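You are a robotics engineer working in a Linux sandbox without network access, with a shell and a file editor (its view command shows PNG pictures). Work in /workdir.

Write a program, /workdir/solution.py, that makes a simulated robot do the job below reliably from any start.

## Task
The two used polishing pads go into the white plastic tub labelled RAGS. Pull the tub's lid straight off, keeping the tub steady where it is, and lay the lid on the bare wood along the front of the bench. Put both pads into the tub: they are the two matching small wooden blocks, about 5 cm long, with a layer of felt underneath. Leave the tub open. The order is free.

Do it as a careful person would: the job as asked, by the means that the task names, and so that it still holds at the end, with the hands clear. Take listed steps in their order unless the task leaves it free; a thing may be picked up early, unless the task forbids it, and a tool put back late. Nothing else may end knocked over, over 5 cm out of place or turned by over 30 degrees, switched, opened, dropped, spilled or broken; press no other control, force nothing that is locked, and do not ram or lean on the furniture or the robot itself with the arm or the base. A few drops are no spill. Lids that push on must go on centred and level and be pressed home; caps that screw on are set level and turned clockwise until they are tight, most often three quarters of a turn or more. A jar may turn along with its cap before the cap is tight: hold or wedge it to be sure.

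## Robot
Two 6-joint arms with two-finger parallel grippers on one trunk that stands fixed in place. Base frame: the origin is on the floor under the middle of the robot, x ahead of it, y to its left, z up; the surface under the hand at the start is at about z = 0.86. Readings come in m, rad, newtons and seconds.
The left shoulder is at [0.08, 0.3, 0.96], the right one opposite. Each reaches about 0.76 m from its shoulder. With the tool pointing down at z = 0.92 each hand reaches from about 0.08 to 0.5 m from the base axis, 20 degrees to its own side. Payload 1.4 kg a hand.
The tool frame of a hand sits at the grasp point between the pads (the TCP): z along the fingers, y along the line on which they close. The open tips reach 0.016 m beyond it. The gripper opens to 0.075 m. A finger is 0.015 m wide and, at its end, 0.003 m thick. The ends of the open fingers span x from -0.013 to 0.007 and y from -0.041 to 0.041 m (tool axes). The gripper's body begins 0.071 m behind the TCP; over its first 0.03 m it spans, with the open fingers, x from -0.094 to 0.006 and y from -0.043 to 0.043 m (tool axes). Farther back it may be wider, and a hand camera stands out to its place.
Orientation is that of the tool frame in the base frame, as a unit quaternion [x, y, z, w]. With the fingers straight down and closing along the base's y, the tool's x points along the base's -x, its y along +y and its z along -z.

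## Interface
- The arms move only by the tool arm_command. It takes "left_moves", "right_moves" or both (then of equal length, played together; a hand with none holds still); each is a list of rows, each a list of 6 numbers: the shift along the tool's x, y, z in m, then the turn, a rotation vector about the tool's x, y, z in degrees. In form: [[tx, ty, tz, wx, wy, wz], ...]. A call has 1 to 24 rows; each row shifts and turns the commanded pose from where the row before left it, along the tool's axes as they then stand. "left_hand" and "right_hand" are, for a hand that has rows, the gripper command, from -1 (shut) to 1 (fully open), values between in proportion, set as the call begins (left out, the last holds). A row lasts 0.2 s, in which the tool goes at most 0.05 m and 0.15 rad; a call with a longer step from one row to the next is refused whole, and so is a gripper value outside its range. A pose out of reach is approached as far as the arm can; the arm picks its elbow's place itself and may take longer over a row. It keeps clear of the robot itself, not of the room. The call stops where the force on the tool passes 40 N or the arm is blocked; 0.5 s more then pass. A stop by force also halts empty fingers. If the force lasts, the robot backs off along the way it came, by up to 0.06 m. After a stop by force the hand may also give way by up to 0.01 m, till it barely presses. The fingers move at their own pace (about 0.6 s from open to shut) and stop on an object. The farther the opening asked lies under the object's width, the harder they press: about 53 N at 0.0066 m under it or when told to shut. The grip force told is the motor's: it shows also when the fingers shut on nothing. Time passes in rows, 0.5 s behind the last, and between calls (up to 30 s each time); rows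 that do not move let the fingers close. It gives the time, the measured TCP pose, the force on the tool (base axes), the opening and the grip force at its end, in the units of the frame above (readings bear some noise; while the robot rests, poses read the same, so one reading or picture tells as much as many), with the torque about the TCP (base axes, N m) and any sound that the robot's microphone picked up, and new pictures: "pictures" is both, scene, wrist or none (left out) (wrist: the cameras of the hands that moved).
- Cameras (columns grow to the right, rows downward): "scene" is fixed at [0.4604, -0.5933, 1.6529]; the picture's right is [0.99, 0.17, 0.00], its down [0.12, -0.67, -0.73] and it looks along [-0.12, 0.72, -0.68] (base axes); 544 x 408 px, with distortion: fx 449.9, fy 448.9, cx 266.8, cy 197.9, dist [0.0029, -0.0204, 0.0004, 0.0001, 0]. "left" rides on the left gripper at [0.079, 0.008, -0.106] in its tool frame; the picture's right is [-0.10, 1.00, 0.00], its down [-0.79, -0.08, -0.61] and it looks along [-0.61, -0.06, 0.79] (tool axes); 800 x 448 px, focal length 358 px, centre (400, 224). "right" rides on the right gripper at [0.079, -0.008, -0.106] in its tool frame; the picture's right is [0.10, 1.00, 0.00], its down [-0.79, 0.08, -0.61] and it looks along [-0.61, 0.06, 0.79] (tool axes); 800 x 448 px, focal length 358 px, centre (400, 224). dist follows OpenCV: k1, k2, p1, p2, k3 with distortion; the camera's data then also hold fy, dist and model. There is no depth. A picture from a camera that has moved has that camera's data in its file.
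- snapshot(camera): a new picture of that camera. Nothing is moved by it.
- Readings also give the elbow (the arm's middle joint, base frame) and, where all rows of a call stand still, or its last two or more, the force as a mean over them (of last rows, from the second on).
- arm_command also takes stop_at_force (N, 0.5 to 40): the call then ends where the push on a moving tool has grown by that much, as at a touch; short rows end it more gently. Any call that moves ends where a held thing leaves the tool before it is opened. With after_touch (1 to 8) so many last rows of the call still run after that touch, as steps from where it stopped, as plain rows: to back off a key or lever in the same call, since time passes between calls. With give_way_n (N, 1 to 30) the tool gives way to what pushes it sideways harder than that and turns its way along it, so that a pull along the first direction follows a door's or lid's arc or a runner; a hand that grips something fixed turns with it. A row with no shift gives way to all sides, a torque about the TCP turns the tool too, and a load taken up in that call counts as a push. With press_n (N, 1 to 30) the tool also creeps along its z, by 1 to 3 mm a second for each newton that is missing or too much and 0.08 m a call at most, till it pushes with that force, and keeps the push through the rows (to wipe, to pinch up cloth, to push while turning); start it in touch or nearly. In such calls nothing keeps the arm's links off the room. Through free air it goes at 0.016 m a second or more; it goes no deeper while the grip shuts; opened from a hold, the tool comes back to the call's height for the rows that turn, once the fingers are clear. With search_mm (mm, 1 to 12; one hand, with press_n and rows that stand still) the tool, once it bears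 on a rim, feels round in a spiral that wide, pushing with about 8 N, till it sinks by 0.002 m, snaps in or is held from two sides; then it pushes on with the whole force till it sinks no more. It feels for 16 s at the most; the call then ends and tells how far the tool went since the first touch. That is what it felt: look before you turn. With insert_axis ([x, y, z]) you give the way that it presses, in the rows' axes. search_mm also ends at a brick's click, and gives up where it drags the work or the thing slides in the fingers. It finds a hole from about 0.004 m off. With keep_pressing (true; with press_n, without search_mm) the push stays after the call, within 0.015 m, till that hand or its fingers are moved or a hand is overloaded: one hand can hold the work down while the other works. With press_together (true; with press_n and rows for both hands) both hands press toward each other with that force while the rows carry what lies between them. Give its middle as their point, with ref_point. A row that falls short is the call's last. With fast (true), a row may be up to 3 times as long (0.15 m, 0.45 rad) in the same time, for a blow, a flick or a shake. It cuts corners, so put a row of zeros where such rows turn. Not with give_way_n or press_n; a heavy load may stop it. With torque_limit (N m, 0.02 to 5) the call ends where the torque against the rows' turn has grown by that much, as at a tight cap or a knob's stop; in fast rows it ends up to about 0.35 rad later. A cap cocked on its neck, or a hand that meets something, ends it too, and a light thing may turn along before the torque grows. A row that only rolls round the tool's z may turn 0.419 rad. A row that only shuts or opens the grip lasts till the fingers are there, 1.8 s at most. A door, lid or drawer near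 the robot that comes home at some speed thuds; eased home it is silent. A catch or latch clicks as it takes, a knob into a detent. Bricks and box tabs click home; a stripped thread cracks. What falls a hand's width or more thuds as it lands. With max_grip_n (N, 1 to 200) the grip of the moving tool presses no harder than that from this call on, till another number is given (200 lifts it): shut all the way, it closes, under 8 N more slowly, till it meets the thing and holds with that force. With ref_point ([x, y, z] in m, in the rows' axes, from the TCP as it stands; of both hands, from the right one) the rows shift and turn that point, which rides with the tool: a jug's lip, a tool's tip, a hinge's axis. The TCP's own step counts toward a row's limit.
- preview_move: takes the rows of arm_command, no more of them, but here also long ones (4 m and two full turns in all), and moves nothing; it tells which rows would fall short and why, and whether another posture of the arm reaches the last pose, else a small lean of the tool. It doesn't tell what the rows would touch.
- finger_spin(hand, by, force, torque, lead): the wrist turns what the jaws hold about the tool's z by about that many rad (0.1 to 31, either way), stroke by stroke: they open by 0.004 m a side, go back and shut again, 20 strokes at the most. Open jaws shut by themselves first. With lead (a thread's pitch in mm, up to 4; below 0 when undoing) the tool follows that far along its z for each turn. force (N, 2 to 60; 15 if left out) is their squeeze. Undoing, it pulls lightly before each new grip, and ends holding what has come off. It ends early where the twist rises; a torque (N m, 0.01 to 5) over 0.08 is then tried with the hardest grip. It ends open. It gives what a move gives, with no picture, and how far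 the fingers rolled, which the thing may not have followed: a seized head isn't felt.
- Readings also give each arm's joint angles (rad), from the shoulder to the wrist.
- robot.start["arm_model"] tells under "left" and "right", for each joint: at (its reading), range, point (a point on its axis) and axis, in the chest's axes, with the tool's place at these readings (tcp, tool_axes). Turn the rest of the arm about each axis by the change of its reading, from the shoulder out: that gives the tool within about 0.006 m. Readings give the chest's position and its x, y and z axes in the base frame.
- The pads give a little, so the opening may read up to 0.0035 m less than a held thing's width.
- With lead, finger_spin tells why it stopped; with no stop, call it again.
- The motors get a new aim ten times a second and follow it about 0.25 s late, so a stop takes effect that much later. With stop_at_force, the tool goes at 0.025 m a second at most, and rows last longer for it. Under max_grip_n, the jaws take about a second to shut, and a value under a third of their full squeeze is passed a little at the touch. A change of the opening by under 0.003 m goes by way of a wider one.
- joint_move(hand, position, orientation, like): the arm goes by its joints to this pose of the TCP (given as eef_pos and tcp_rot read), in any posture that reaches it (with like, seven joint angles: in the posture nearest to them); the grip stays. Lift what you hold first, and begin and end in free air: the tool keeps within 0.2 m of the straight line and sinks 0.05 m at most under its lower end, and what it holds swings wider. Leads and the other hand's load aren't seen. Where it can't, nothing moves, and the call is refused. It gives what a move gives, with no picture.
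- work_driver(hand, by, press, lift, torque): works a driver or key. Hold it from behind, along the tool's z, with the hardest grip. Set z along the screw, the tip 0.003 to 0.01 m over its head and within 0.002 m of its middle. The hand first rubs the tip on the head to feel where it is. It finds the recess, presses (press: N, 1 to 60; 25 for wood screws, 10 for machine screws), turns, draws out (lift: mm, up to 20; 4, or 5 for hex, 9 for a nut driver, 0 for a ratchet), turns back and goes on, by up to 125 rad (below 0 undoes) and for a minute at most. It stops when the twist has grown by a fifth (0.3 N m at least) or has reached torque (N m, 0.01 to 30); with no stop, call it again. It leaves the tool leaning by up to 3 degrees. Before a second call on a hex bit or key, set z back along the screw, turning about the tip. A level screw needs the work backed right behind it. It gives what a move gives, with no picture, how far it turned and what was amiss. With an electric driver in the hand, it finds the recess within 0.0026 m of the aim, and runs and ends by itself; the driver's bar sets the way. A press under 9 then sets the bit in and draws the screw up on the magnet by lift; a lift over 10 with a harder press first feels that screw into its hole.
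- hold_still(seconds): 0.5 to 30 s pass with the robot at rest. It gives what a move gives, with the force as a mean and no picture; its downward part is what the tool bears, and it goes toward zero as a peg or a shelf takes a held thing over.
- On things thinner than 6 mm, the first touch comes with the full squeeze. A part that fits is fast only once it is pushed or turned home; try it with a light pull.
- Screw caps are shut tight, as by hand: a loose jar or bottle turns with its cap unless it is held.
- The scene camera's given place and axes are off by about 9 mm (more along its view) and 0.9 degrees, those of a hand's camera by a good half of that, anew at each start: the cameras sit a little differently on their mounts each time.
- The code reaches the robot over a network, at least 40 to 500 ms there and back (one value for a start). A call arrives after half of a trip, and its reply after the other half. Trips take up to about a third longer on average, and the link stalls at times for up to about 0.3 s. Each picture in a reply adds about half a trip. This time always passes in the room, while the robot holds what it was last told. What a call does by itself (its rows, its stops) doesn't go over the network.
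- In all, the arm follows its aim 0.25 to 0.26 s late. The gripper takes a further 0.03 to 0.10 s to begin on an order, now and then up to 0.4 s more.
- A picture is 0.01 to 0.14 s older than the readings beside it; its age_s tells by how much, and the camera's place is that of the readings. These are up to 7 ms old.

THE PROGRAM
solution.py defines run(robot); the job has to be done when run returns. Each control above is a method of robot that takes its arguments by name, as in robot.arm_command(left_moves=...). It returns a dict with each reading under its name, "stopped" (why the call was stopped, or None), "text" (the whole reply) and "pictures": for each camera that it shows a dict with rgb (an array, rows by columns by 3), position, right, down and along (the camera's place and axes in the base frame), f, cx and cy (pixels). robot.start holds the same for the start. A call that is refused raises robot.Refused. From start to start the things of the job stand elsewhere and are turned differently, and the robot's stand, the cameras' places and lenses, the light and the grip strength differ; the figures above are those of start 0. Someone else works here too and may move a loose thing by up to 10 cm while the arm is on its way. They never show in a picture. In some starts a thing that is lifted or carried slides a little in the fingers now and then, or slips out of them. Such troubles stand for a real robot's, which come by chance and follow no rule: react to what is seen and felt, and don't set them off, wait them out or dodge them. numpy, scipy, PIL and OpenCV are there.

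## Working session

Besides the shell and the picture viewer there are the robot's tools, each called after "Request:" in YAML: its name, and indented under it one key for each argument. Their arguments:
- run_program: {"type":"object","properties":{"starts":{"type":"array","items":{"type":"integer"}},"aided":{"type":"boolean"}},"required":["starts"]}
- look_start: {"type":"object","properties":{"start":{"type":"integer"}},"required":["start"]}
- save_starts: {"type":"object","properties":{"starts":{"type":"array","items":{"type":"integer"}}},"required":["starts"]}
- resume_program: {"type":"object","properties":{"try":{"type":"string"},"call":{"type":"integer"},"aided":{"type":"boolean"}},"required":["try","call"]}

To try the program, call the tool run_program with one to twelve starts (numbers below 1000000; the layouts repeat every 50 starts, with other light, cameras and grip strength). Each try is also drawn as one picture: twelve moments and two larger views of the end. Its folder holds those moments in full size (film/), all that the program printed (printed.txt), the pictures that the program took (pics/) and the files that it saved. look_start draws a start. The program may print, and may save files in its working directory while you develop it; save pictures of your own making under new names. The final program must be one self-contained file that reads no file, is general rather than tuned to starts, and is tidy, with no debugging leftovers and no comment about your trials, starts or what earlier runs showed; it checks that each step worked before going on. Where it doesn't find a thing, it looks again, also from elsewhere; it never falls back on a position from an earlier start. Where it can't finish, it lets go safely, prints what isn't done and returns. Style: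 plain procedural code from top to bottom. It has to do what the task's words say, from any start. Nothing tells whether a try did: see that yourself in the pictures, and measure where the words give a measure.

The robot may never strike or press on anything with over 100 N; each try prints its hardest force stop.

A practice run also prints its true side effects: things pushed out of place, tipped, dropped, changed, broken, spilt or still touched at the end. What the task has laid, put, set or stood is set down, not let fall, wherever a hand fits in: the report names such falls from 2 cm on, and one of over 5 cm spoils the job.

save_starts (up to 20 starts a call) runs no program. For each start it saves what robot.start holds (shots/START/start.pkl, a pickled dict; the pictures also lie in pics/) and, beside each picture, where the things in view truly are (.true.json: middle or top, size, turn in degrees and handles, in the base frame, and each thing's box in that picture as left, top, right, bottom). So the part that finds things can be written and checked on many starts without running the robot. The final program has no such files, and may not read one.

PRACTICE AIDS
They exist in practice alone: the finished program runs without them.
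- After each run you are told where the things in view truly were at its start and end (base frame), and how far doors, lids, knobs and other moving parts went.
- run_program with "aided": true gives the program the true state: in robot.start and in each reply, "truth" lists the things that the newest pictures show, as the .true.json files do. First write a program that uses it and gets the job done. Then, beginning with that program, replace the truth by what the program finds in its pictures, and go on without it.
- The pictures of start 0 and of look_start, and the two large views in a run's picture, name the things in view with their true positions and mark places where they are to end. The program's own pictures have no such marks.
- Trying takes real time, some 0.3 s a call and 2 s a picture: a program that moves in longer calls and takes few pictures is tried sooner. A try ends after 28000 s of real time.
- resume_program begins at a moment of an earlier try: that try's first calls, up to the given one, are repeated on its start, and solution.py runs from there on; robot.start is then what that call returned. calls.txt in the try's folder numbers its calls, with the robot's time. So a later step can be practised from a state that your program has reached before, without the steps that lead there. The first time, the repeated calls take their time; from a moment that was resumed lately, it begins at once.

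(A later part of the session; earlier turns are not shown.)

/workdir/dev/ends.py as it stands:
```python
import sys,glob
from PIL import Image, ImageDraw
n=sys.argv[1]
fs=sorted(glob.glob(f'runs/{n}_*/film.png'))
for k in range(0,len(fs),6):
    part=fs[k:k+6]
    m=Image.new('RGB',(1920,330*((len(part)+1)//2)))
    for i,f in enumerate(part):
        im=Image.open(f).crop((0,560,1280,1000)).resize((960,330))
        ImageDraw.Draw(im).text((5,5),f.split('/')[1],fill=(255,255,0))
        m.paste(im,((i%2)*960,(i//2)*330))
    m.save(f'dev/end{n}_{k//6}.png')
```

View /workdir/dev/end103_0.png

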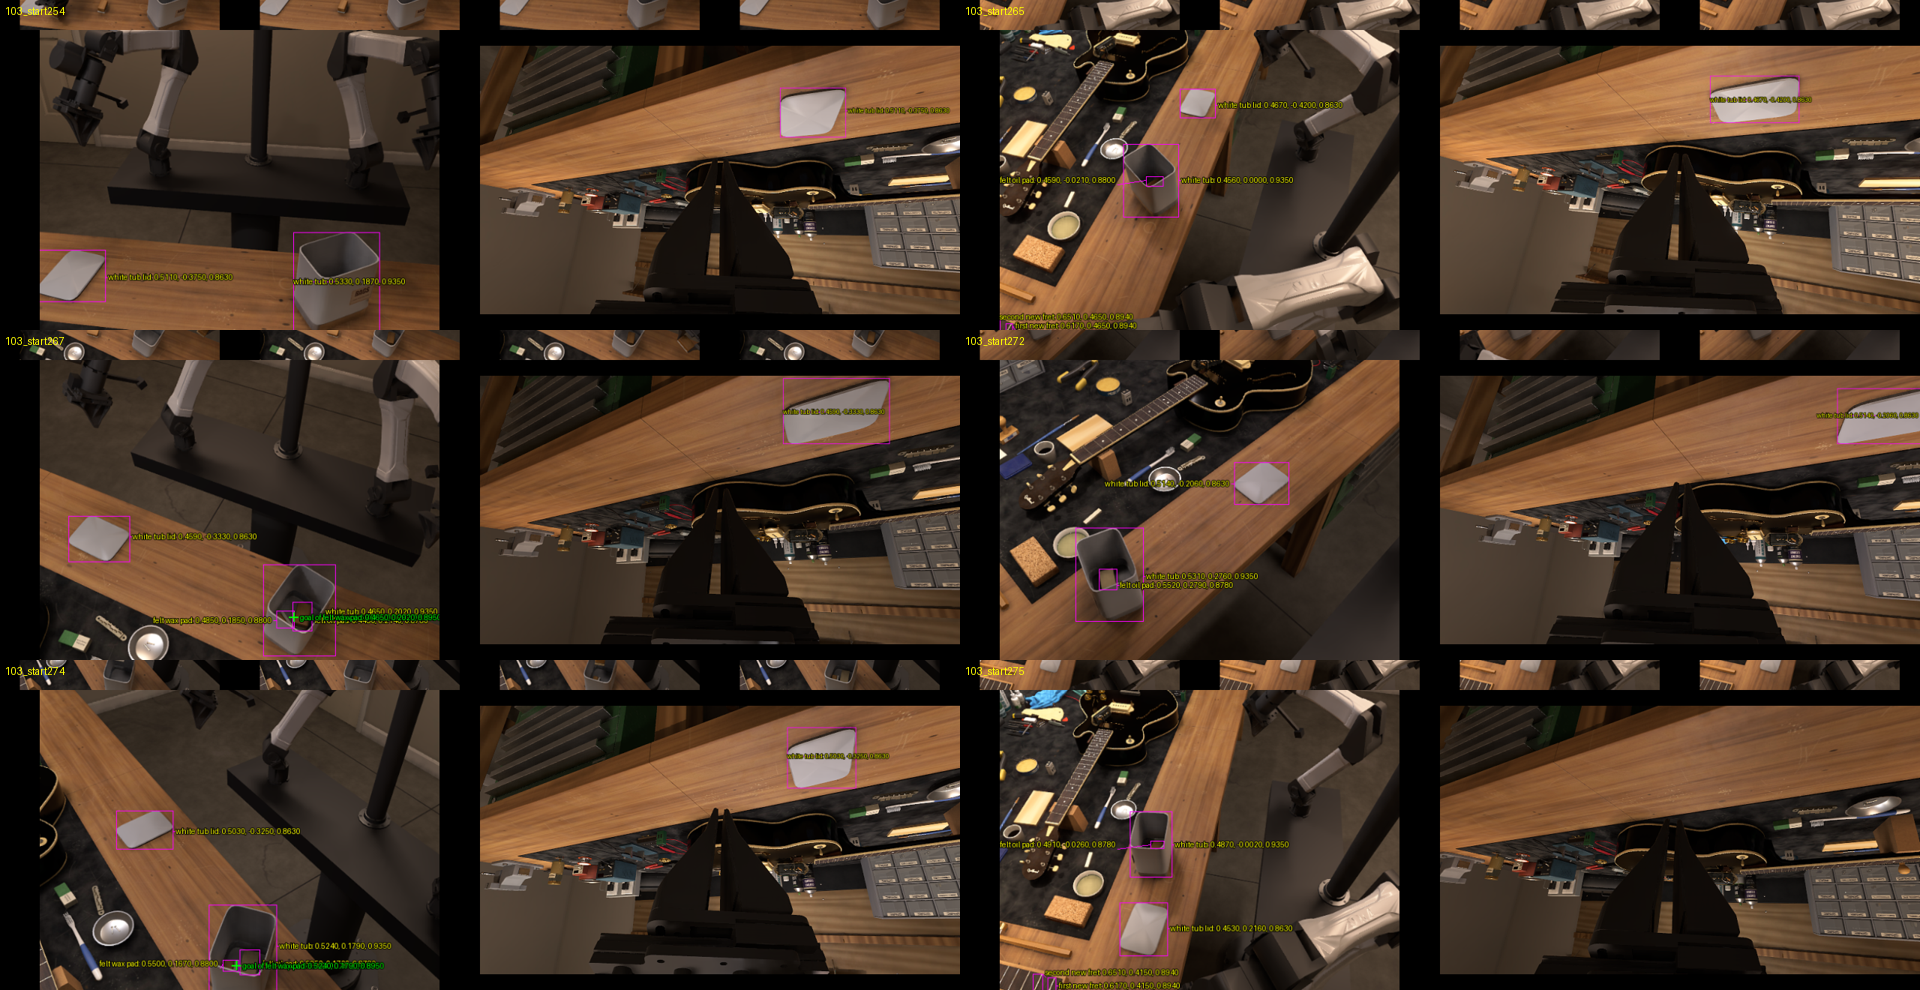

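View /workdir/dev/end103_1.png

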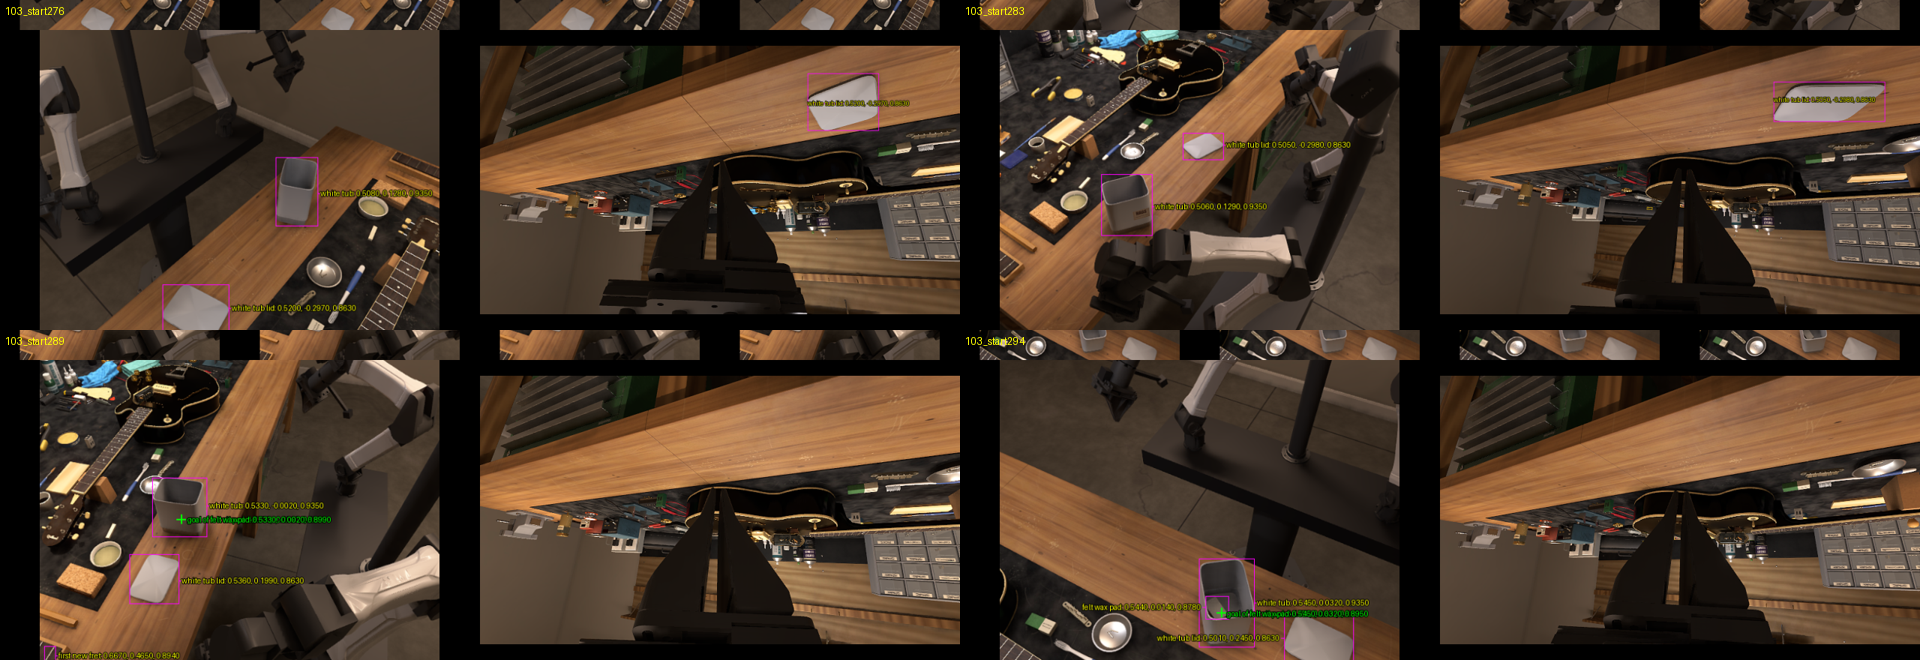

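Request:
run_program:
  starts: [250,251,252,253,255,256,257,258,259,260,261,262]

```text
start 250: the program ran to its end; ended at 251 s after 116 calls; force stops 0; side effects: none; picture: runs/104_start250/film.png
truly, at the start (base frame, m): white tub middle [0.523, 0.171, 0.935], turned -87.0 degrees; felt oil pad middle [0.523, -0.16, 0.874], turned 135.0 degrees; felt wax pad middle [0.426, -0.061, 0.874], turned 110.0 degrees; white tub lid middle [0.523, 0.171, 1.014], turned -87.0 degrees; oil dish middle [0.695, 0.23, 0.874], turned -90.0 degrees; sanding block middle [0.715, 0.32, 0.878], turned -2.0 degrees; guitar bridge middle [0.695, -0.165, 0.869], turned -10.0 degrees; bone nut blank middle [0.735, 0.145, 0.866], turned -82.0 degrees; steel screw dish middle [0.695, -0.065, 0.872], turned -90.0 degrees; practice fingerboard middle [0.745, 0.515, 0.875], turned -90.0 degrees; D tuning key middle [0.799, 0.215, 0.905], turned to -0.0 degrees (shut 0.0, open 360.0); fret hammer middle [0.775, 0.425, 0.87], turned 0.0 degrees; A tuning key middle [0.799, 0.18, 0.914], turned to -0.0 degrees (shut 0.0, open 360.0); low E tuning key middle [0.799, 0.145, 0.922], turned to -0.0 degrees (shut 0.0, open 360.0); old toothbrush middle [0.765, -0.07, 0.871], turned -88.0 degrees
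truly, at the end (base frame, m): white tub middle [0.527, 0.176, 0.935], turned -86.0 degrees; bench front strip top [0.505, -0.6, 0.86], turned -90.0 degrees; felt oil pad middle [0.535, 0.217, 0.89], turned -26.0 degrees; felt wax pad middle [0.53, 0.182, 0.88], turned -8.0 degrees; white tub lid middle [0.511, -0.317, 0.863], turned 178.0 degrees
truly, parts that move: D tuning key turns from 0 (shut) to 360 (open) degrees: -0 at the start, -0 to -0 on the way, -0 at the end; A tuning key turns from 0 (shut) to 360 (open) degrees: -0 at the start, -0 to -0 on the way, -0 at the end; low E tuning key turns from 0 (shut) to 360 (open) degrees: -0 at the start, -0 to -0 on the way, -0 at the end; pickup selector switch turns from -22 (shut) to 22 (open) degrees: -0 at the start, -0 to -0 on the way, -0 at the end; first new fret slides from 0 (shut) to 2 (open) mm: 0 at the start, 0 to 0 on the way, 0 at the end; high E tuning key turns from 0 (shut) to 360 (open) degrees: 0 at the start, 0 to 0 on the way, 0 at the end; B tuning key turns from 0 (shut) to 360 (open) degrees: 0 at the start, 0 to 0 on the way, 0 at the end; third new fret slides from 0 (shut) to 2 (open) mm: 0 at the start, 0 to 0 on the way, 0 at the end

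start 251: the program ran to its end; ended at 226 s after 111 calls; force stops 0; side effects: none; picture: runs/104_start251/film.png
truly, at the start (base frame, m): white tub middle [0.504, 0.07, 0.935], turned -154.0 degrees; bench front strip top [0.505, -0.6, 0.86], turned -90.0 degrees; felt oil pad middle [0.55, -0.181, 0.874], turned -114.0 degrees; felt wax pad middle [0.471, -0.132, 0.874], turned 111.0 degrees; white tub lid middle [0.504, 0.07, 1.014], turned -154.0 degrees; guitar bridge middle [0.695, -0.165, 0.869], turned -10.0 degrees; green buffing compound bar middle [0.753, -0.218, 0.871], turned -84.0 degrees; pickup screw middle [0.688, -0.065, 0.869], turned -77.0 degrees; pickup screw middle [0.699, -0.068, 0.869], turned -109.0 degrees; steel screw dish middle [0.695, -0.065, 0.872], turned -90.0 degrees; practice fingerboard middle [0.745, 0.515, 0.875], turned -90.0 degrees; old toothbrush middle [0.765, -0.07, 0.871], turned -88.0 degrees
truly, at the end (base frame, m): white tub middle [0.507, 0.067, 0.935], turned -155.0 degrees; bench front strip top [0.505, -0.6, 0.86], turned -90.0 degrees; felt oil pad middle [0.507, 0.08, 0.906], turned 140.0 degrees; felt wax pad middle [0.52, 0.063, 0.878], turned -179.0 degrees; white tub lid middle [0.509, 0.273, 0.863], turned -88.0 degrees
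truly, parts that move: A tuning key turns from 0 (shut) to 360 (open) degrees: -0 at the start, -0 to -0 on the way, -0 at the end; low E tuning key turns from 0 (shut) to 360 (open) degrees: -0 at the start, -0 to -0 on the way, -0 at the end; first new fret slides from 0 (shut) to 2 (open) mm: 0 at the start, 0 to 0 on the way, 0 at the end; second new fret slides from 0 (shut) to 2 (open) mm: 0 at the start, 0 to 0 on the way, 0 at the end; pickup selector switch turns from -22 (shut) to 22 (open) degrees: -0 at the start, -0 to -0 on the way, -0 at the end; D tuning key turns from 0 (shut) to 360 (open) degrees: -0 at the start, -0 to -0 on the way, -0 at the end; bass thumbwheel turns from 0 (shut) to 360 (open) degrees: 0 at the start, 0 to 0 on the way, 0 at the end

start 252: the program ran to its end; ended at 243 s after 117 calls; force stops 0; side effects: none; picture: runs/104_start252/film.png
truly, at the start (base frame, m): white tub middle [0.565, 0.066, 0.935], turned 94.0 degrees; bench front strip top [0.505, -0.7, 0.86], turned -90.0 degrees; felt oil pad middle [0.597, -0.25, 0.874], turned -179.0 degrees; felt wax pad middle [0.414, -0.122, 0.874], turned -165.0 degrees; first new fret middle [0.667, 0.415, 0.894], slid to 0.0 (shut 0.0, open 0.002); guitar bridge middle [0.695, -0.265, 0.869], turned -10.0 degrees; white tub lid middle [0.565, 0.066, 1.014], turned 94.0 degrees; second new fret middle [0.701, 0.415, 0.894], slid to 0.0 (shut 0.0, open 0.002); sanding block middle [0.715, 0.22, 0.878], turned -2.0 degrees; steel screw dish middle [0.695, -0.165, 0.872], turned -90.0 degrees; oil dish middle [0.695, 0.13, 0.874], turned -90.0 degrees; third new fret middle [0.733, 0.415, 0.894], slid to 0.0 (shut 0.0, open 0.002); green buffing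 compound bar middle [0.753, -0.318, 0.871], turned -84.0 degrees; practice fingerboard middle [0.745, 0.415, 0.875], turned -90.0 degrees; old toothbrush middle [0.765, -0.17, 0.871], turned -88.0 degrees; fret hammer middle [0.775, 0.325, 0.87], turned 0.0 degrees
truly, at the end (base frame, m): white tub middle [0.574, 0.07, 0.935], turned 97.0 degrees; bench front strip top [0.505, -0.7, 0.86], turned -90.0 degrees; felt oil pad middle [0.589, 0.055, 0.91], turned 179.0 degrees; white tub lid middle [0.521, 0.286, 0.863], turned 52.0 degrees; first new fret middle [0.667, 0.415, 0.894], slid to 0.0 (shut 0.0, open 0.002)
truly, parts that move: first new fret slides from 0 (shut) to 2 (open) mm: 0 at the start, 0 to 0 on the way, 0 at the end; second new fret slides from 0 (shut) to 2 (open) mm: 0 at the start, 0 to 0 on the way, 0 at the end; third new fret slides from 0 (shut) to 2 (open) mm: 0 at the start, 0 to 0 on the way, 0 at the end; low E tuning key turns from 0 (shut) to 360 (open) degrees: -0 at the start, -0 to -0 on the way, -0 at the end; A tuning key turns from 0 (shut) to 360 (open) degrees: -0 at the start, -0 to -0 on the way, -0 at the end; D tuning key turns from 0 (shut) to 360 (open) degrees: -0 at the start, -0 to -0 on the way, -0 at the end; pickup selector switch turns from -22 (shut) to 22 (open) degrees: -0 at the start, -0 to -0 on the way, -0 at the end
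Setback: the right camera does not show the pad where it was expected.

start 253: the program ran to its end; ended at 238 s after 127 calls; force stops 0; side effects: none; picture: runs/104_start253/film.png
truly, at the start (base frame, m): white tub middle [0.549, 0.024, 0.935], turned -73.0 degrees; bench front strip top [0.505, -0.65, 0.86], turned -90.0 degrees; felt oil pad middle [0.604, -0.259, 0.874], turned -95.0 degrees; felt wax pad middle [0.521, -0.281, 0.874], turned 28.0 degrees; guitar bridge middle [0.695, -0.215, 0.869], turned -10.0 degrees; sanding block middle [0.715, 0.27, 0.878], turned -2.0 degrees; oil dish middle [0.695, 0.18, 0.874], turned -90.0 degrees; white tub lid middle [0.549, 0.024, 1.014], turned -73.0 degrees; steel screw dish middle [0.695, -0.115, 0.872], turned -90.0 degrees; green buffing compound bar middle [0.753, -0.268, 0.871], turned -84.0 degrees; practice fingerboard middle [0.745, 0.465, 0.875], turned -90.0 degrees; bone nut blank middle [0.735, 0.095, 0.866], turned -82.0 degrees; fret hammer middle [0.775, 0.375, 0.87], turned 0.0 degrees; old toothbrush middle [0.765, -0.12, 0.871], turned -88.0 degrees; D tuning key middle [0.799, 0.165, 0.905], turned to -0.0 degrees (shut 0.0, open 360.0); A tuning key middle [0.799, 0.13, 0.914], turned to -0.0 degrees (shut 0.0, open 360.0)
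truly, at the end (base frame, m): white tub middle [0.55, 0.023, 0.935], turned -71.0 degrees; bench front strip top [0.505, -0.65, 0.86], turned -90.0 degrees; white tub lid middle [0.51, 0.234, 0.863], turned -78.0 degrees
truly, parts that move: D tuning key turns from 0 (shut) to 360 (open) degrees: -0 at the start, -0 to -0 on the way, -0 at the end; A tuning key turns from 0 (shut) to 360 (open) degrees: -0 at the start, -0 to -0 on the way, -0 at the end; first new fret slides from 0 (shut) to 2 (open) mm: 0 at the start, 0 to 0 on the way, 0 at the end; low E tuning key turns from 0 (shut) to 360 (open) degrees: -0 at the start, -0 to -0 on the way, -0 at the end; second new fret slides from 0 (shut) to 2 (open) mm: 0 at the start, 0 to 0 on the way, 0 at the end; third new fret slides from 0 (shut) to 2 (open) mm: 0 at the start, 0 to 0 on the way, 0 at the end; pickup selector switch turns from -22 (shut) to 22 (open) degrees: -0 at the start, -0 to -0 on the way, -0 at the end; G tuning key turns from 0 (shut) to 360 (open) degrees: 0 at the start, 0 to 0 on the way, 0 at the end
Setback: the right camera does not show the pad where it was expected.

start 255: the program ran to its end; ended at 231 s after 126 calls; force stops 0; side effects: none; picture: runs/104_start255/film.png
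truly, at the start (base frame, m): white tub middle [0.474, 0.119, 0.935], turned 94.0 degrees; felt oil pad middle [0.468, -0.272, 0.874], turned -156.0 degrees; felt wax pad middle [0.38, -0.024, 0.874], turned 99.0 degrees; white tub lid middle [0.474, 0.119, 1.014], turned 94.0 degrees; guitar bridge middle [0.645, -0.215, 0.869], turned -10.0 degrees; first new fret middle [0.617, 0.465, 0.894], slid to 0.0 (shut 0.0, open 0.002); oil dish middle [0.645, 0.18, 0.874], turned -90.0 degrees; green buffing compound bar middle [0.703, -0.268, 0.871], turned -84.0 degrees; steel screw dish middle [0.645, -0.115, 0.872], turned -90.0 degrees; pickup selector switch middle [0.7, -0.384, 0.967], turned to -0.0 degrees (shut -22.0, open 22.0); practice fingerboard middle [0.695, 0.465, 0.875], turned -90.0 degrees; bone nut blank middle [0.685, 0.095, 0.866], turned -82.0 degrees; old toothbrush middle [0.715, -0.12, 0.871], turned -88.0 degrees; D tuning key middle [0.749, 0.165, 0.905], turned to -0.0 degrees (shut 0.0, open 360.0); A tuning key middle [0.749, 0.13, 0.914], turned to -0.0 degrees (shut 0.0, open 360.0); low E tuning key middle [0.749, 0.095, 0.922], turned to -0.0 degrees (shut 0.0, open 360.0)
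truly, at the end (base frame, m): white tub middle [0.477, 0.129, 0.935], turned 91.0 degrees; bench front strip top [0.455, -0.65, 0.86], turned -90.0 degrees; felt oil pad middle [0.449, 0.136, 0.89], turned 73.0 degrees; felt wax pad middle [0.492, 0.149, 0.89], turned -118.0 degrees; white tub lid middle [0.464, -0.135, 0.863], turned 30.0 degrees
truly, parts that move: first new fret slides from 0 (shut) to 2 (open) mm: 0 at the start, 0 to 0 on the way, 0 at the end; pickup selector switch turns from -22 (shut) to 22 (open) degrees: -0 at the start, -0 to -0 on the way, -0 at the end; D tuning key turns from 0 (shut) to 360 (open) degrees: -0 at the start, -0 to -0 on the way, -0 at the end; A tuning key turns from 0 (shut) to 360 (open) degrees: -0 at the start, -0 to -0 on the way, -0 at the end; low E tuning key turns from 0 (shut) to 360 (open) degrees: -0 at the start, -0 to -0 on the way, -0 at the end; bass thumbwheel turns from 0 (shut) to 360 (open) degrees: 0 at the start, 0 to 0 on the way, 0 at the end

start 256: the program ran to its end; ended at 284 s after 139 calls; force stops 0; side effects: none; picture: runs/104_start256/film.png
truly, at the start (base frame, m): white tub middle [0.546, -0.062, 0.935], turned 10.0 degrees; felt oil pad middle [0.52, -0.186, 0.874], turned -160.0 degrees; felt wax pad middle [0.413, -0.148, 0.874], turned 69.0 degrees; first new fret middle [0.667, 0.415, 0.894], slid to 0.0 (shut 0.0, open 0.002); guitar bridge middle [0.695, -0.265, 0.869], turned -10.0 degrees; white tub lid middle [0.546, -0.062, 1.014], turned 10.0 degrees; second new fret middle [0.701, 0.415, 0.894], slid to 0.0 (shut 0.0, open 0.002); steel screw dish middle [0.695, -0.165, 0.872], turned -90.0 degrees; sanding block middle [0.715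, 0.22, 0.878], turned -2.0 degrees; oil dish middle [0.695, 0.13, 0.874], turned -90.0 degrees; third new fret middle [0.733, 0.415, 0.894], slid to 0.0 (shut 0.0, open 0.002); green buffing compound bar middle [0.753, -0.318, 0.871], turned -84.0 degrees; practice fingerboard middle [0.745, 0.415, 0.875], turned -90.0 degrees; old toothbrush middle [0.765, -0.17, 0.871], turned -88.0 degrees; fret hammer middle [0.775, 0.325, 0.87], turned 0.0 degrees; bone nut blank middle [0.735, 0.045, 0.866], turned -82.0 degrees
truly, at the end (base frame, m): white tub middle [0.555, -0.068, 0.935], turned 10.0 degrees; bench front strip top [0.505, -0.7, 0.86], turned -90.0 degrees; felt wax pad middle [0.578, -0.058, 0.878], turned -147.0 degrees; white tub lid middle [0.511, 0.125, 0.863], turned 83.0 degrees; first new fret middle [0.667, 0.415, 0.894], slid to 0.0 (shut 0.0, open 0.002)
truly, parts that move: first new fret slides from 0 (shut) to 2 (open) mm: 0 at the start, 0 to 0 on the way, 0 at the end; second new fret slides from 0 (shut) to 2 (open) mm: 0 at the start, 0 to 0 on the way, 0 at the end; third new fret slides from 0 (shut) to 2 (open) mm: 0 at the start, 0 to 0 on the way, 0 at the end; A tuning key turns from 0 (shut) to 360 (open) degrees: -0 at the start, -0 to -0 on the way, -0 at the end; D tuning key turns from 0 (shut) to 360 (open) degrees: -0 at the start, -0 to -0 on the way, -0 at the end; low E tuning key turns from 0 (shut) to 360 (open) degrees: -0 at the start, -0 to -0 on the way, -0 at the end; pickup selector switch turns from -22 (shut) to 22 (open) degrees: -0 at the start, -0 to -0 on the way, -0 at the end
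Setback: the left hand did not get hold of the lid.

start 257: the program ran to its end; ended at 208 s after 103 calls; force stops 0; side effects: none; picture: runs/104_start257/film.png
truly, at the start (base frame, m): white tub middle [0.546, 0.117, 0.935], turned -87.0 degrees; felt oil pad middle [0.556, -0.212, 0.874], turned -128.0 degrees; felt wax pad middle [0.402, -0.102, 0.874], turned -49.0 degrees; white tub lid middle [0.546, 0.117, 1.014], turned -87.0 degrees; sanding block middle [0.715, 0.27, 0.878], turned -2.0 degrees; oil dish middle [0.695, 0.18, 0.874], turned -90.0 degrees; practice fingerboard middle [0.745, 0.465, 0.875], turned -90.0 degrees
truly, at the end (base frame, m): white tub middle [0.549, 0.126, 0.935], turned -90.0 degrees; bench front strip top [0.505, -0.65, 0.86], turned -90.0 degrees; felt oil pad middle [0.551, 0.144, 0.89], turned 10.0 degrees; felt wax pad middle [0.539, 0.099, 0.878], turned -165.0 degrees; white tub lid middle [0.548, -0.329, 0.863], turned 179.0 degrees
truly, parts that move: low E tuning key turns from 0 (shut) to 360 (open) degrees: -0 at the start, -0 to -0 on the way, -0 at the end; A tuning key turns from 0 (shut) to 360 (open) degrees: -0 at the start, -0 to -0 on the way, -0 at the end; D tuning key turns from 0 (shut) to 360 (open) degrees: -0 at the start, -0 to -0 on the way, -0 at the end; pickup selector switch turns from -22 (shut) to 22 (open) degrees: -0 at the start, -0 to -0 on the way, -0 at the end; first new fret slides from 0 (shut) to 2 (open) mm: 0 at the start, 0 to 0 on the way, 0 at the end; second new fret slides from 0 (shut) to 2 (open) mm: 0 at the start, 0 to 0 on the way, 0 at the end; third new fret slides from 0 (shut) to 2 (open) mm: 0 at the start, 0 to 0 on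 the way, 0 at the end; bass thumbwheel turns from 0 (shut) to 360 (open) degrees: 0 at the start, 0 to 0 on the way, 0 at the end

start 258: the program ran to its end; ended at 381 s after 193 calls; force stops 0; side effects: none; picture: runs/104_start258/film.png
truly, at the start (base frame, m): white tub middle [0.539, 0.138, 0.935], turned -141.0 degrees; bench front strip top [0.505, -0.6, 0.86], turned -90.0 degrees; felt oil pad middle [0.551, -0.169, 0.874], turned -137.0 degrees; felt wax pad middle [0.477, -0.147, 0.874], turned 161.0 degrees; white tub lid middle [0.539, 0.138, 1.014], turned -141.0 degrees; oil dish middle [0.695, 0.23, 0.874], turned -90.0 degrees; sanding block middle [0.715, 0.32, 0.878], turned -2.0 degrees; guitar bridge middle [0.695, -0.165, 0.869], turned -10.0 degrees; green buffing compound bar middle [0.753, -0.218, 0.871], turned -84.0 degrees; bone nut blank middle [0.735, 0.145, 0.866], turned -82.0 degrees; steel screw dish middle [0.695, -0.065, 0.872], turned -90.0 degrees; D tuning key middle [0.799, 0.215, 0.905], turned to -0.0 degrees (shut 0.0, open 360.0); fret hammer middle [0.775, 0.425, 0.87], turned 0.0 degrees; A tuning key middle [0.799, 0.18, 0.914], turned to -0.0 degrees (shut 0.0, open 360.0); low E tuning key middle [0.799, 0.145, 0.922], turned to -0.0 degrees (shut 0.0, open 360.0); old toothbrush middle [0.765, -0.07, 0.871], turned -88.0 degrees
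truly, at the end (base frame, m): white tub middle [0.553, 0.151, 0.935], turned -132.0 degrees; bench front strip top [0.505, -0.6, 0.86], turned -90.0 degrees; white tub lid middle [0.513, -0.317, 0.863], turned 177.0 degrees
truly, parts that move: D tuning key turns from 0 (shut) to 360 (open) degrees: -0 at the start, -0 to -0 on the way, -0 at the end; A tuning key turns from 0 (shut) to 360 (open) degrees: -0 at the start, -0 to -0 on the way, -0 at the end; low E tuning key turns from 0 (shut) to 360 (open) degrees: -0 at the start, -0 to -0 on the way, -0 at the end; first new fret slides from 0 (shut) to 2 (open) mm: 0 at the start, 0 to 0 on the way, 0 at the end; second new fret slides from 0 (shut) to 2 (open) mm: 0 at the start, 0 to 0 on the way, 0 at the end; third new fret slides from 0 (shut) to 2 (open) mm: 0 at the start, 0 to 0 on the way, 0 at the end; pickup selector switch turns from -22 (shut) to 22 (open) degrees: -0 at the start, -0 to -0 on the way, -0 at the end
Setback: the fingers are sliding on the tub's walls.
Setback: a pose was out of reach.

start 259: the program ran to its end; ended at 201 s after 99 calls; force stops 0; side effects: none; picture: runs/104_start259/film.png
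truly, at the start (base frame, m): white tub middle [0.539, 0.089, 0.935], turned 58.0 degrees; felt oil pad middle [0.578, -0.123, 0.874], turned -178.0 degrees; felt wax pad middle [0.42, -0.066, 0.874], turned -54.0 degrees; white tub lid middle [0.539, 0.089, 1.014], turned 58.0 degrees; first new fret middle [0.667, 0.415, 0.894], slid to 0.0 (shut 0.0, open 0.002); second new fret middle [0.701, 0.415, 0.894], slid to 0.0 (shut 0.0, open 0.002); sanding block middle [0.715, 0.22, 0.878], turned -2.0 degrees; steel screw dish middle [0.695, -0.165, 0.872], turned -90.0 degrees; oil dish middle [0.695, 0.13, 0.874], turned -90.0 degrees; third new fret middle [0.733, 0.415, 0.894], slid to 0.0 (shut 0.0, open 0.002); practice fingerboard middle [0.745, 0.415, 0.875], turned -90.0 degrees; fret hammer middle [0.775, 0.325, 0.87], turned 0.0 degrees; bone nut blank middle [0.735, 0.045, 0.866], turned -82.0 degrees
truly, at the end (base frame, m): white tub middle [0.542, 0.094, 0.935], turned 58.0 degrees; bench front strip top [0.505, -0.7, 0.86], turned -90.0 degrees; felt oil pad middle [0.538, 0.076, 0.89], turned -75.0 degrees; felt wax pad middle [0.561, 0.122, 0.878], turned -8.0 degrees; white tub lid middle [0.506, 0.318, 0.863], turned 34.0 degrees; first new fret middle [0.667, 0.415, 0.894], slid to 0.0 (shut 0.0, open 0.002)
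truly, parts that move: first new fret slides from 0 (shut) to 2 (open) mm: 0 at the start, 0 to 0 on the way, 0 at the end; second new fret slides from 0 (shut) to 2 (open) mm: 0 at the start, 0 to 0 on the way, 0 at the end; third new fret slides from 0 (shut) to 2 (open) mm: 0 at the start, 0 to 0 on the way, 0 at the end; D tuning key turns from 0 (shut) to 360 (open) degrees: -0 at the start, -0 to -0 on the way, -0 at the end; A tuning key turns from 0 (shut) to 360 (open) degrees: -0 at the start, -0 to -0 on the way, -0 at the end; low E tuning key turns from 0 (shut) to 360 (open) degrees: -0 at the start, -0 to -0 on the way, -0 at the end; pickup selector switch turns from -22 (shut) to 22 (open) degrees: -0 at the start, -0 to -0 on the way, -0 at the end

start 260: the program ran to its end; ended at 248 s after 125 calls; force stops 0; side effects: none; picture: runs/104_start260/film.png
truly, at the start (base frame, m): white tub middle [0.527, 0.224, 0.935], turned 104.0 degrees; felt oil pad middle [0.604, -0.078, 0.874], turned -100.0 degrees; felt wax pad middle [0.524, -0.118, 0.874], turned -126.0 degrees; white tub lid middle [0.527, 0.224, 1.014], turned 104.0 degrees; guitar bridge middle [0.695, -0.115, 0.869], turned -10.0 degrees; green buffing compound bar middle [0.753, -0.168, 0.871], turned -84.0 degrees; oil dish middle [0.695, 0.28, 0.874], turned -90.0 degrees; sanding block middle [0.715, 0.37, 0.878], turned -2.0 degrees; steel screw dish middle [0.695, -0.015, 0.872], turned -90.0 degrees; bone nut blank middle [0.735, 0.195, 0.866], turned -82.0 degrees
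truly, at the end (base frame, m): white tub middle [0.521, 0.234, 0.935], turned 102.0 degrees; bench front strip top [0.505, -0.55, 0.86], turned -90.0 degrees; felt oil pad middle [0.505, 0.24, 0.88], turned -94.0 degrees; white tub lid middle [0.525, -0.275, 0.863], turned 1.0 degrees
truly, parts that move: low E tuning key turns from 0 (shut) to 360 (open) degrees: -0 at the start, -0 to -0 on the way, -0 at the end; A tuning key turns from 0 (shut) to 360 (open) degrees: -0 at the start, -0 to -0 on the way, -0 at the end; D tuning key turns from 0 (shut) to 360 (open) degrees: -0 at the start, -0 to -0 on the way, -0 at the end; bass thumbwheel turns from 0 (shut) to 360 (open) degrees: 0 at the start, 0 to 0 on the way, 0 at the end; pickup selector switch turns from -22 (shut) to 22 (open) degrees: -0 at the start, -0 to -0 on the way, -0 at the end; first new fret slides from 0 (shut) to 2 (open) mm: 0 at the start, 0 to 0 on the way, 0 at the end; second new fret slides from 0 (shut) to 2 (open) mm: 0 at the start, 0 to 0 on the way, 0 at the end; third new fret slides from 0 (shut) to 2 (open) mm: 0 at the start, 0 to 0 on the way, 0 at the end

start 261: the program ran to its end; ended at 252 s after 120 calls; force stops 0; side effects: none; picture: runs/104_start261/film.png
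truly, at the start (base frame, m): white tub middle [0.479, 0.171, 0.935], turned 177.0 degrees; felt oil pad middle [0.483, -0.108, 0.874], turned -80.0 degrees; felt wax pad middle [0.484, -0.21, 0.874], turned 122.0 degrees; white tub lid middle [0.479, 0.171, 1.014], turned 177.0 degrees; sanding block middle [0.665, 0.27, 0.878], turned -2.0 degrees; oil dish middle [0.645, 0.18, 0.874], turned -90.0 degrees; steel screw dish middle [0.645, -0.115, 0.872], turned -90.0 degrees; gold guitar middle [0.8, -0.301, 0.926], turned -90.0 degrees
truly, at the end (base frame, m): white tub middle [0.485, 0.179, 0.935], turned 178.0 degrees; bench front strip top [0.455, -0.65, 0.86], turned -90.0 degrees; felt oil pad middle [0.5, 0.185, 0.88], turned -55.0 degrees; felt wax pad middle [0.462, 0.173, 0.88], turned -77.0 degrees; white tub lid middle [0.459, -0.38, 0.863], turned 88.0 degrees
truly, parts that move: low E tuning key turns from 0 (shut) to 360 (open) degrees: -0 at the start, -0 to -0 on the way, -0 at the end; A tuning key turns from 0 (shut) to 360 (open) degrees: -0 at the start, -0 to -0 on the way, -0 at the end; D tuning key turns from 0 (shut) to 360 (open) degrees: -0 at the start, -0 to -0 on the way, -0 at the end; pickup selector switch turns from -22 (shut) to 22 (open) degrees: -0 at the start, -0 to -0 on the way, -0 at the end
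Setback: the left camera does not show the pad where it was expected.

start 262: the program ran to its end; ended at 266 s after 114 calls; force stops 0; side effects: none; picture: runs/104_start262/film.png
truly, at the start (base frame, m): white tub middle [0.546, 0.145, 0.935], turned 150.0 degrees; felt oil pad middle [0.58, -0.135, 0.874], turned 87.0 degrees; felt wax pad middle [0.473, -0.099, 0.874], turned 90.0 degrees; white tub lid middle [0.546, 0.145, 1.014], turned 150.0 degrees; oil dish middle [0.695, 0.23, 0.874], turned -90.0 degrees; sanding block middle [0.715, 0.32, 0.878], turned -2.0 degrees; guitar bridge middle [0.695, -0.165, 0.869], turned -10.0 degrees; first new fret middle [0.667, 0.515, 0.894], slid to 0.0 (shut 0.0, open 0.002); green buffing compound bar middle [0.753, -0.218, 0.871], turned -84.0 degrees; bone nut blank middle [0.735, 0.145, 0.866], turned -82.0 degrees; second new fret middle [0.701, 0.515, 0.894], slid to 0.0 (shut 0.0, open 0.002); steel screw dish middle [0.695, -0.065, 0.872], turned -90.0 degrees; third new fret middle [0.733, 0.515, 0.894], slid to 0.0 (shut 0.0, open 0.002); practice fingerboard middle [0.745, 0.515, 0.875], turned -90.0 degrees; D tuning key middle [0.799, 0.215, 0.905], turned to -0.0 degrees (shut 0.0, open 360.0); A tuning key middle [0.799, 0.18, 0.914], turned to -0.0 degrees (shut 0.0, open 360.0)
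truly, at the end (base frame, m): white tub middle [0.553, 0.155, 0.935], turned 150.0 degrees; bench front strip top [0.505, -0.6, 0.86], turned -90.0 degrees; felt wax pad middle [0.553, 0.148, 0.91], turned 64.0 degrees; white tub lid middle [0.52, -0.278, 0.863], turned 89.0 degrees
truly, parts that move: first new fret slides from 0 (shut) to 2 (open) mm: 0 at the start, 0 to 0 on the way, 0 at the end; second new fret slides from 0 (shut) to 2 (open) mm: 0 at the start, 0 to 0 on the way, 0 at the end; third new fret slides from 0 (shut) to 2 (open) mm: 0 at the start, 0 to 0 on the way, 0 at the end; D tuning key turns from 0 (shut) to 360 (open) degrees: -0 at the start, -0 to -0 on the way, -0 at the end; A tuning key turns from 0 (shut) to 360 (open) degrees: -0 at the start, -0 to -0 on the way, -0 at the end; low E tuning key turns from 0 (shut) to 360 (open) degrees: -0 at the start, -0 to -0 on the way, -0 at the end; high E tuning key turns from 0 (shut) to 360 (open) degrees: 0 at the start, 0 to 0 on the way, 0 at the end; pickup selector switch turns from -22 (shut) to 22 (open) degrees: -0 at the start, -0 to -0 on the way, -0 at the end
```

```bash
cd /workdir; python3 dev/ends.py 104
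```

```text
(no output)
```

View /workdir/dev/end104_0.png

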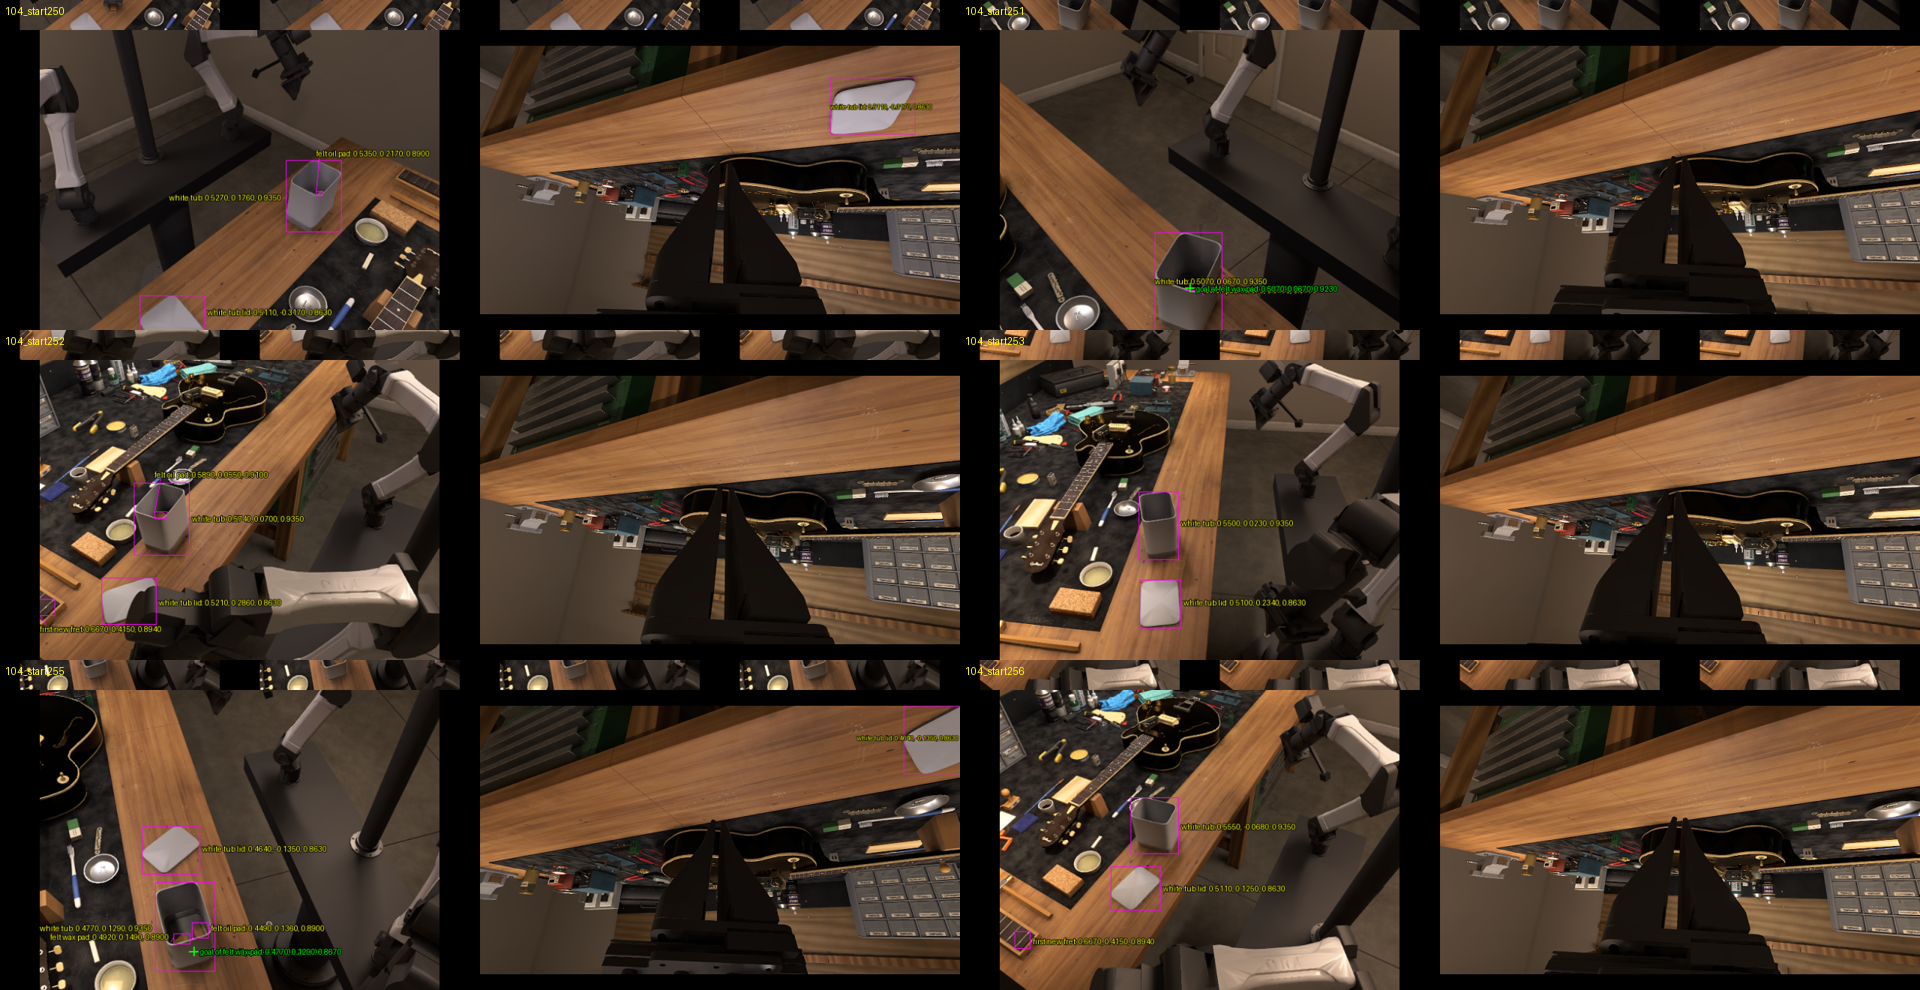

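View /workdir/dev/end104_1.png

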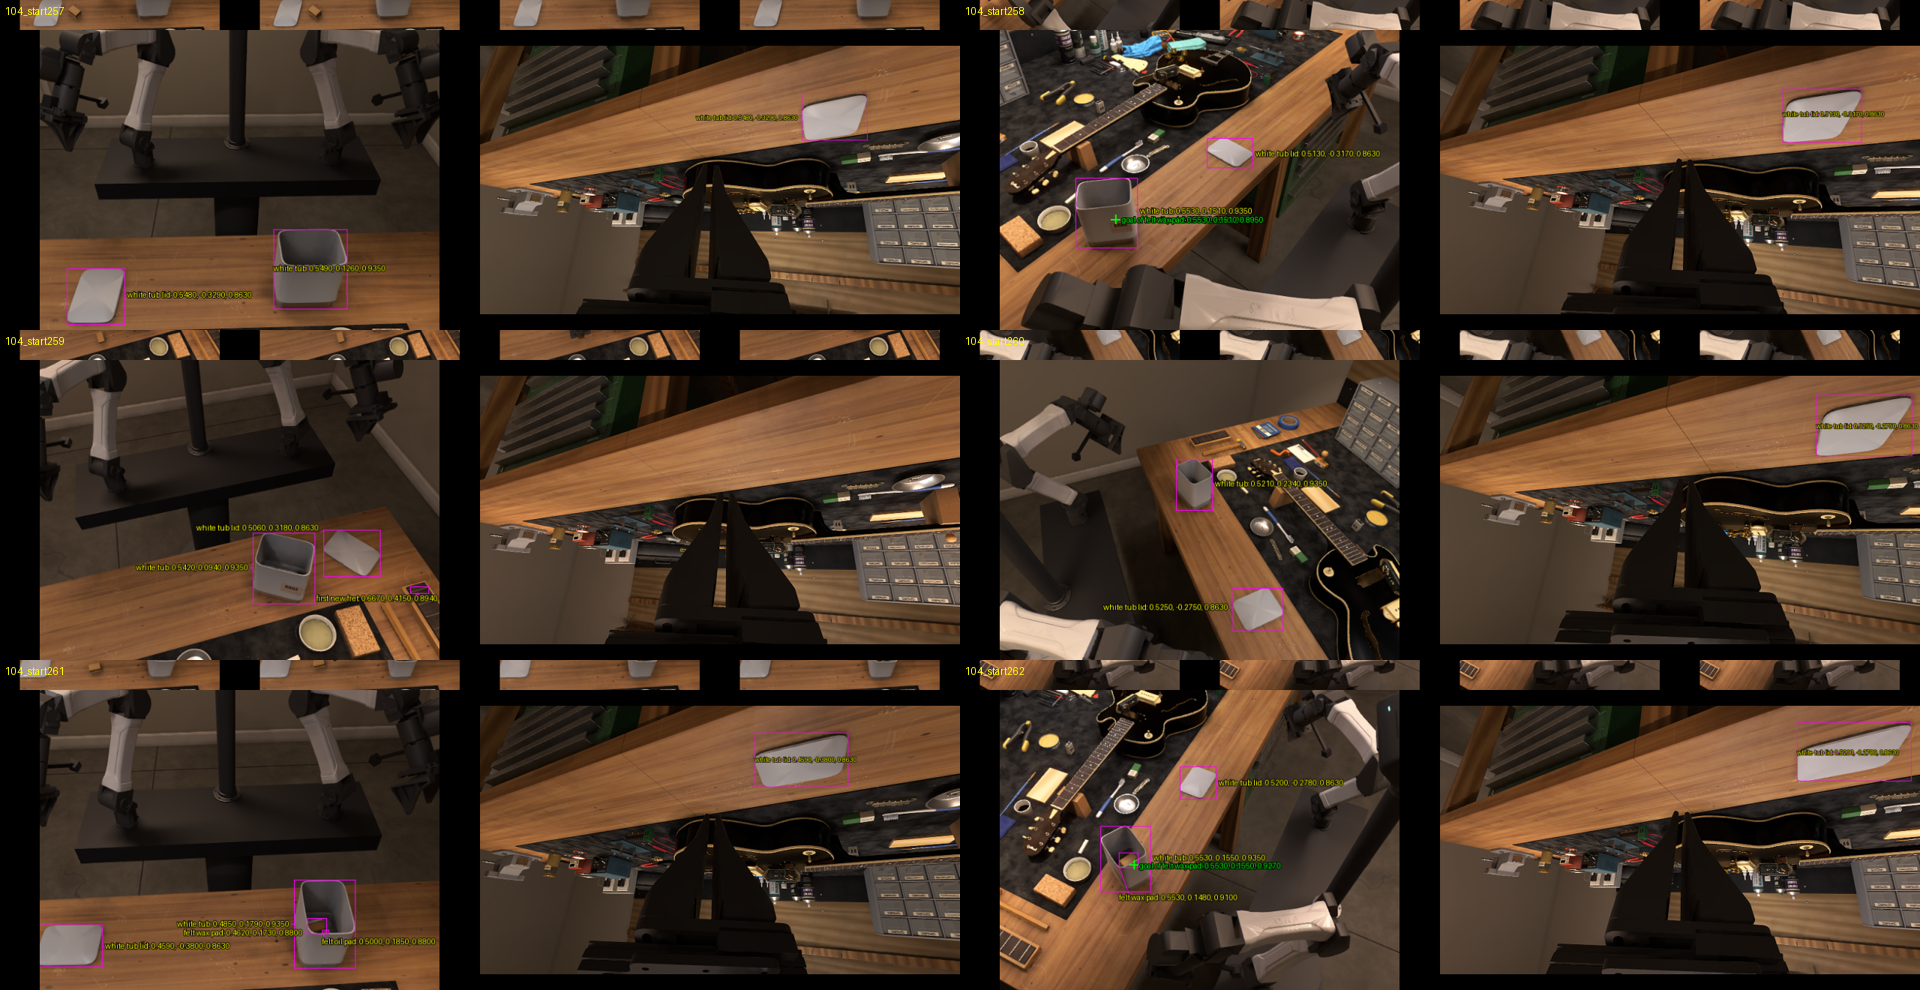

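```bash
cd /workdir; sed -n 1,135p runs/104_start258/calls.txt | cut -c1-150 | awk 'NR>8' | head -130
```

```text
9 25.0 s arm_command
10 25.2 s snapshot
11 28.3 s snapshot
12 33.8 s arm_command
13 34.0 s snapshot
14 34.9 s snapshot
15 38.3 s arm_command
16 39.4 s arm_command
17 40.5 s arm_command
18 41.8 s arm_command
19 42.9 s arm_command
20 44.8 s arm_command
21 46.7 s arm_command
22 48.0 s arm_command
23 49.2 s arm_command
24 50.5 s arm_command
25 52.4 s arm_command
26 54.3 s arm_command
27 55.2 s arm_command
28 56.5 s arm_command
29 58.0 s arm_command
30 59.3 s arm_command
31 60.4 s arm_command
32 61.9 s arm_command
33 63.0 s arm_command
34 64.8 s arm_command
35 67.0 s arm_command
36 68.2 s arm_command
37 69.3 s arm_command
38 70.6 s arm_command
39 72.5 s arm_command
40 74.4 s arm_command
41 75.3 s arm_command
42 76.4 s arm_command
43 77.9 s arm_command
44 79.2 s arm_command
45 81.1 s arm_command
46 82.6 s arm_command
47 84.3 s arm_command
48 86.2 s arm_command
49 88.1 s arm_command
50 90.0 s arm_command
51 91.4 s arm_command
52 93.1 s arm_command
53 98.2 s arm_command
54 103.3 s arm_command
55 103.5 s snapshot
56 107.4 s arm_command
57 107.6 s snapshot
58 115.5 s arm_command
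59 116.4 s arm_command
60 119.9 s arm_command
61 120.0 s snapshot
62 122.7 s snapshot
63 127.9 s arm_command
64 129.0 s arm_command
65 129.2 s snapshot
66 130.0 s snapshot
67 133.8 s arm_command
68 135.3 s arm_command
69 136.4 s arm_command
70 137.9 s arm_command
71 138.9 s arm_command
72 140.8 s arm_command
73 142.7 s arm_command
74 144.5 s arm_command
75 146.5 s arm_command
76 148.2 s arm_command
77 149.7 s arm_command
78 153.4 s arm_command
79 159.1 s arm_command
80 160.2 s arm_command
81 161.1 s joint_move
82 161.3 s snapshot
83 165.2 s arm_command
84 165.4 s snapshot
85 173.2 s arm_command
86 174.1 s arm_command
87 177.8 s arm_command
88 177.9 s snapshot
89 180.8 s snapshot
90 186.0 s arm_command
91 187.3 s arm_command
92 187.4 s snapshot
93 188.3 s snapshot
94 191.7 s arm_command
95 193.2 s arm_command
96 195.1 s arm_command
97 197.0 s arm_command
98 198.3 s arm_command
99 199.4 s arm_command
100 200.4 s arm_command
101 202.4 s arm_command
102 204.2 s arm_command
103 205.1 s arm_command
104 206.4 s arm_command
105 207.7 s arm_command
106 209.0 s arm_command
107 210.1 s arm_command
108 211.6 s arm_command
109 213.1 s arm_command
110 215.0 s arm_command
111 216.9 s arm_command
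112 218.2 s arm_command
113 219.4 s arm_command
114 220.7 s arm_command
115 222.6 s arm_command
116 224.5 s arm_command
117 225.8 s arm_command
118 227.1 s arm_command
119 228.4 s arm_command
120 229.5 s arm_command
121 230.8 s arm_command
122 232.0 s arm_command
123 233.3 s arm_command
124 234.8 s arm_command
125 237.7 s arm_command
126 239.6 s arm_command
127 240.9 s arm_command
128 243.0 s arm_command
129 245.1 s arm_command
130 246.4 s arm_command
131 247.7 s arm_command
132 249.0 s arm_command
133 250.2 s arm_command
134 251.9 s arm_command
135 254.4 s arm_command
```

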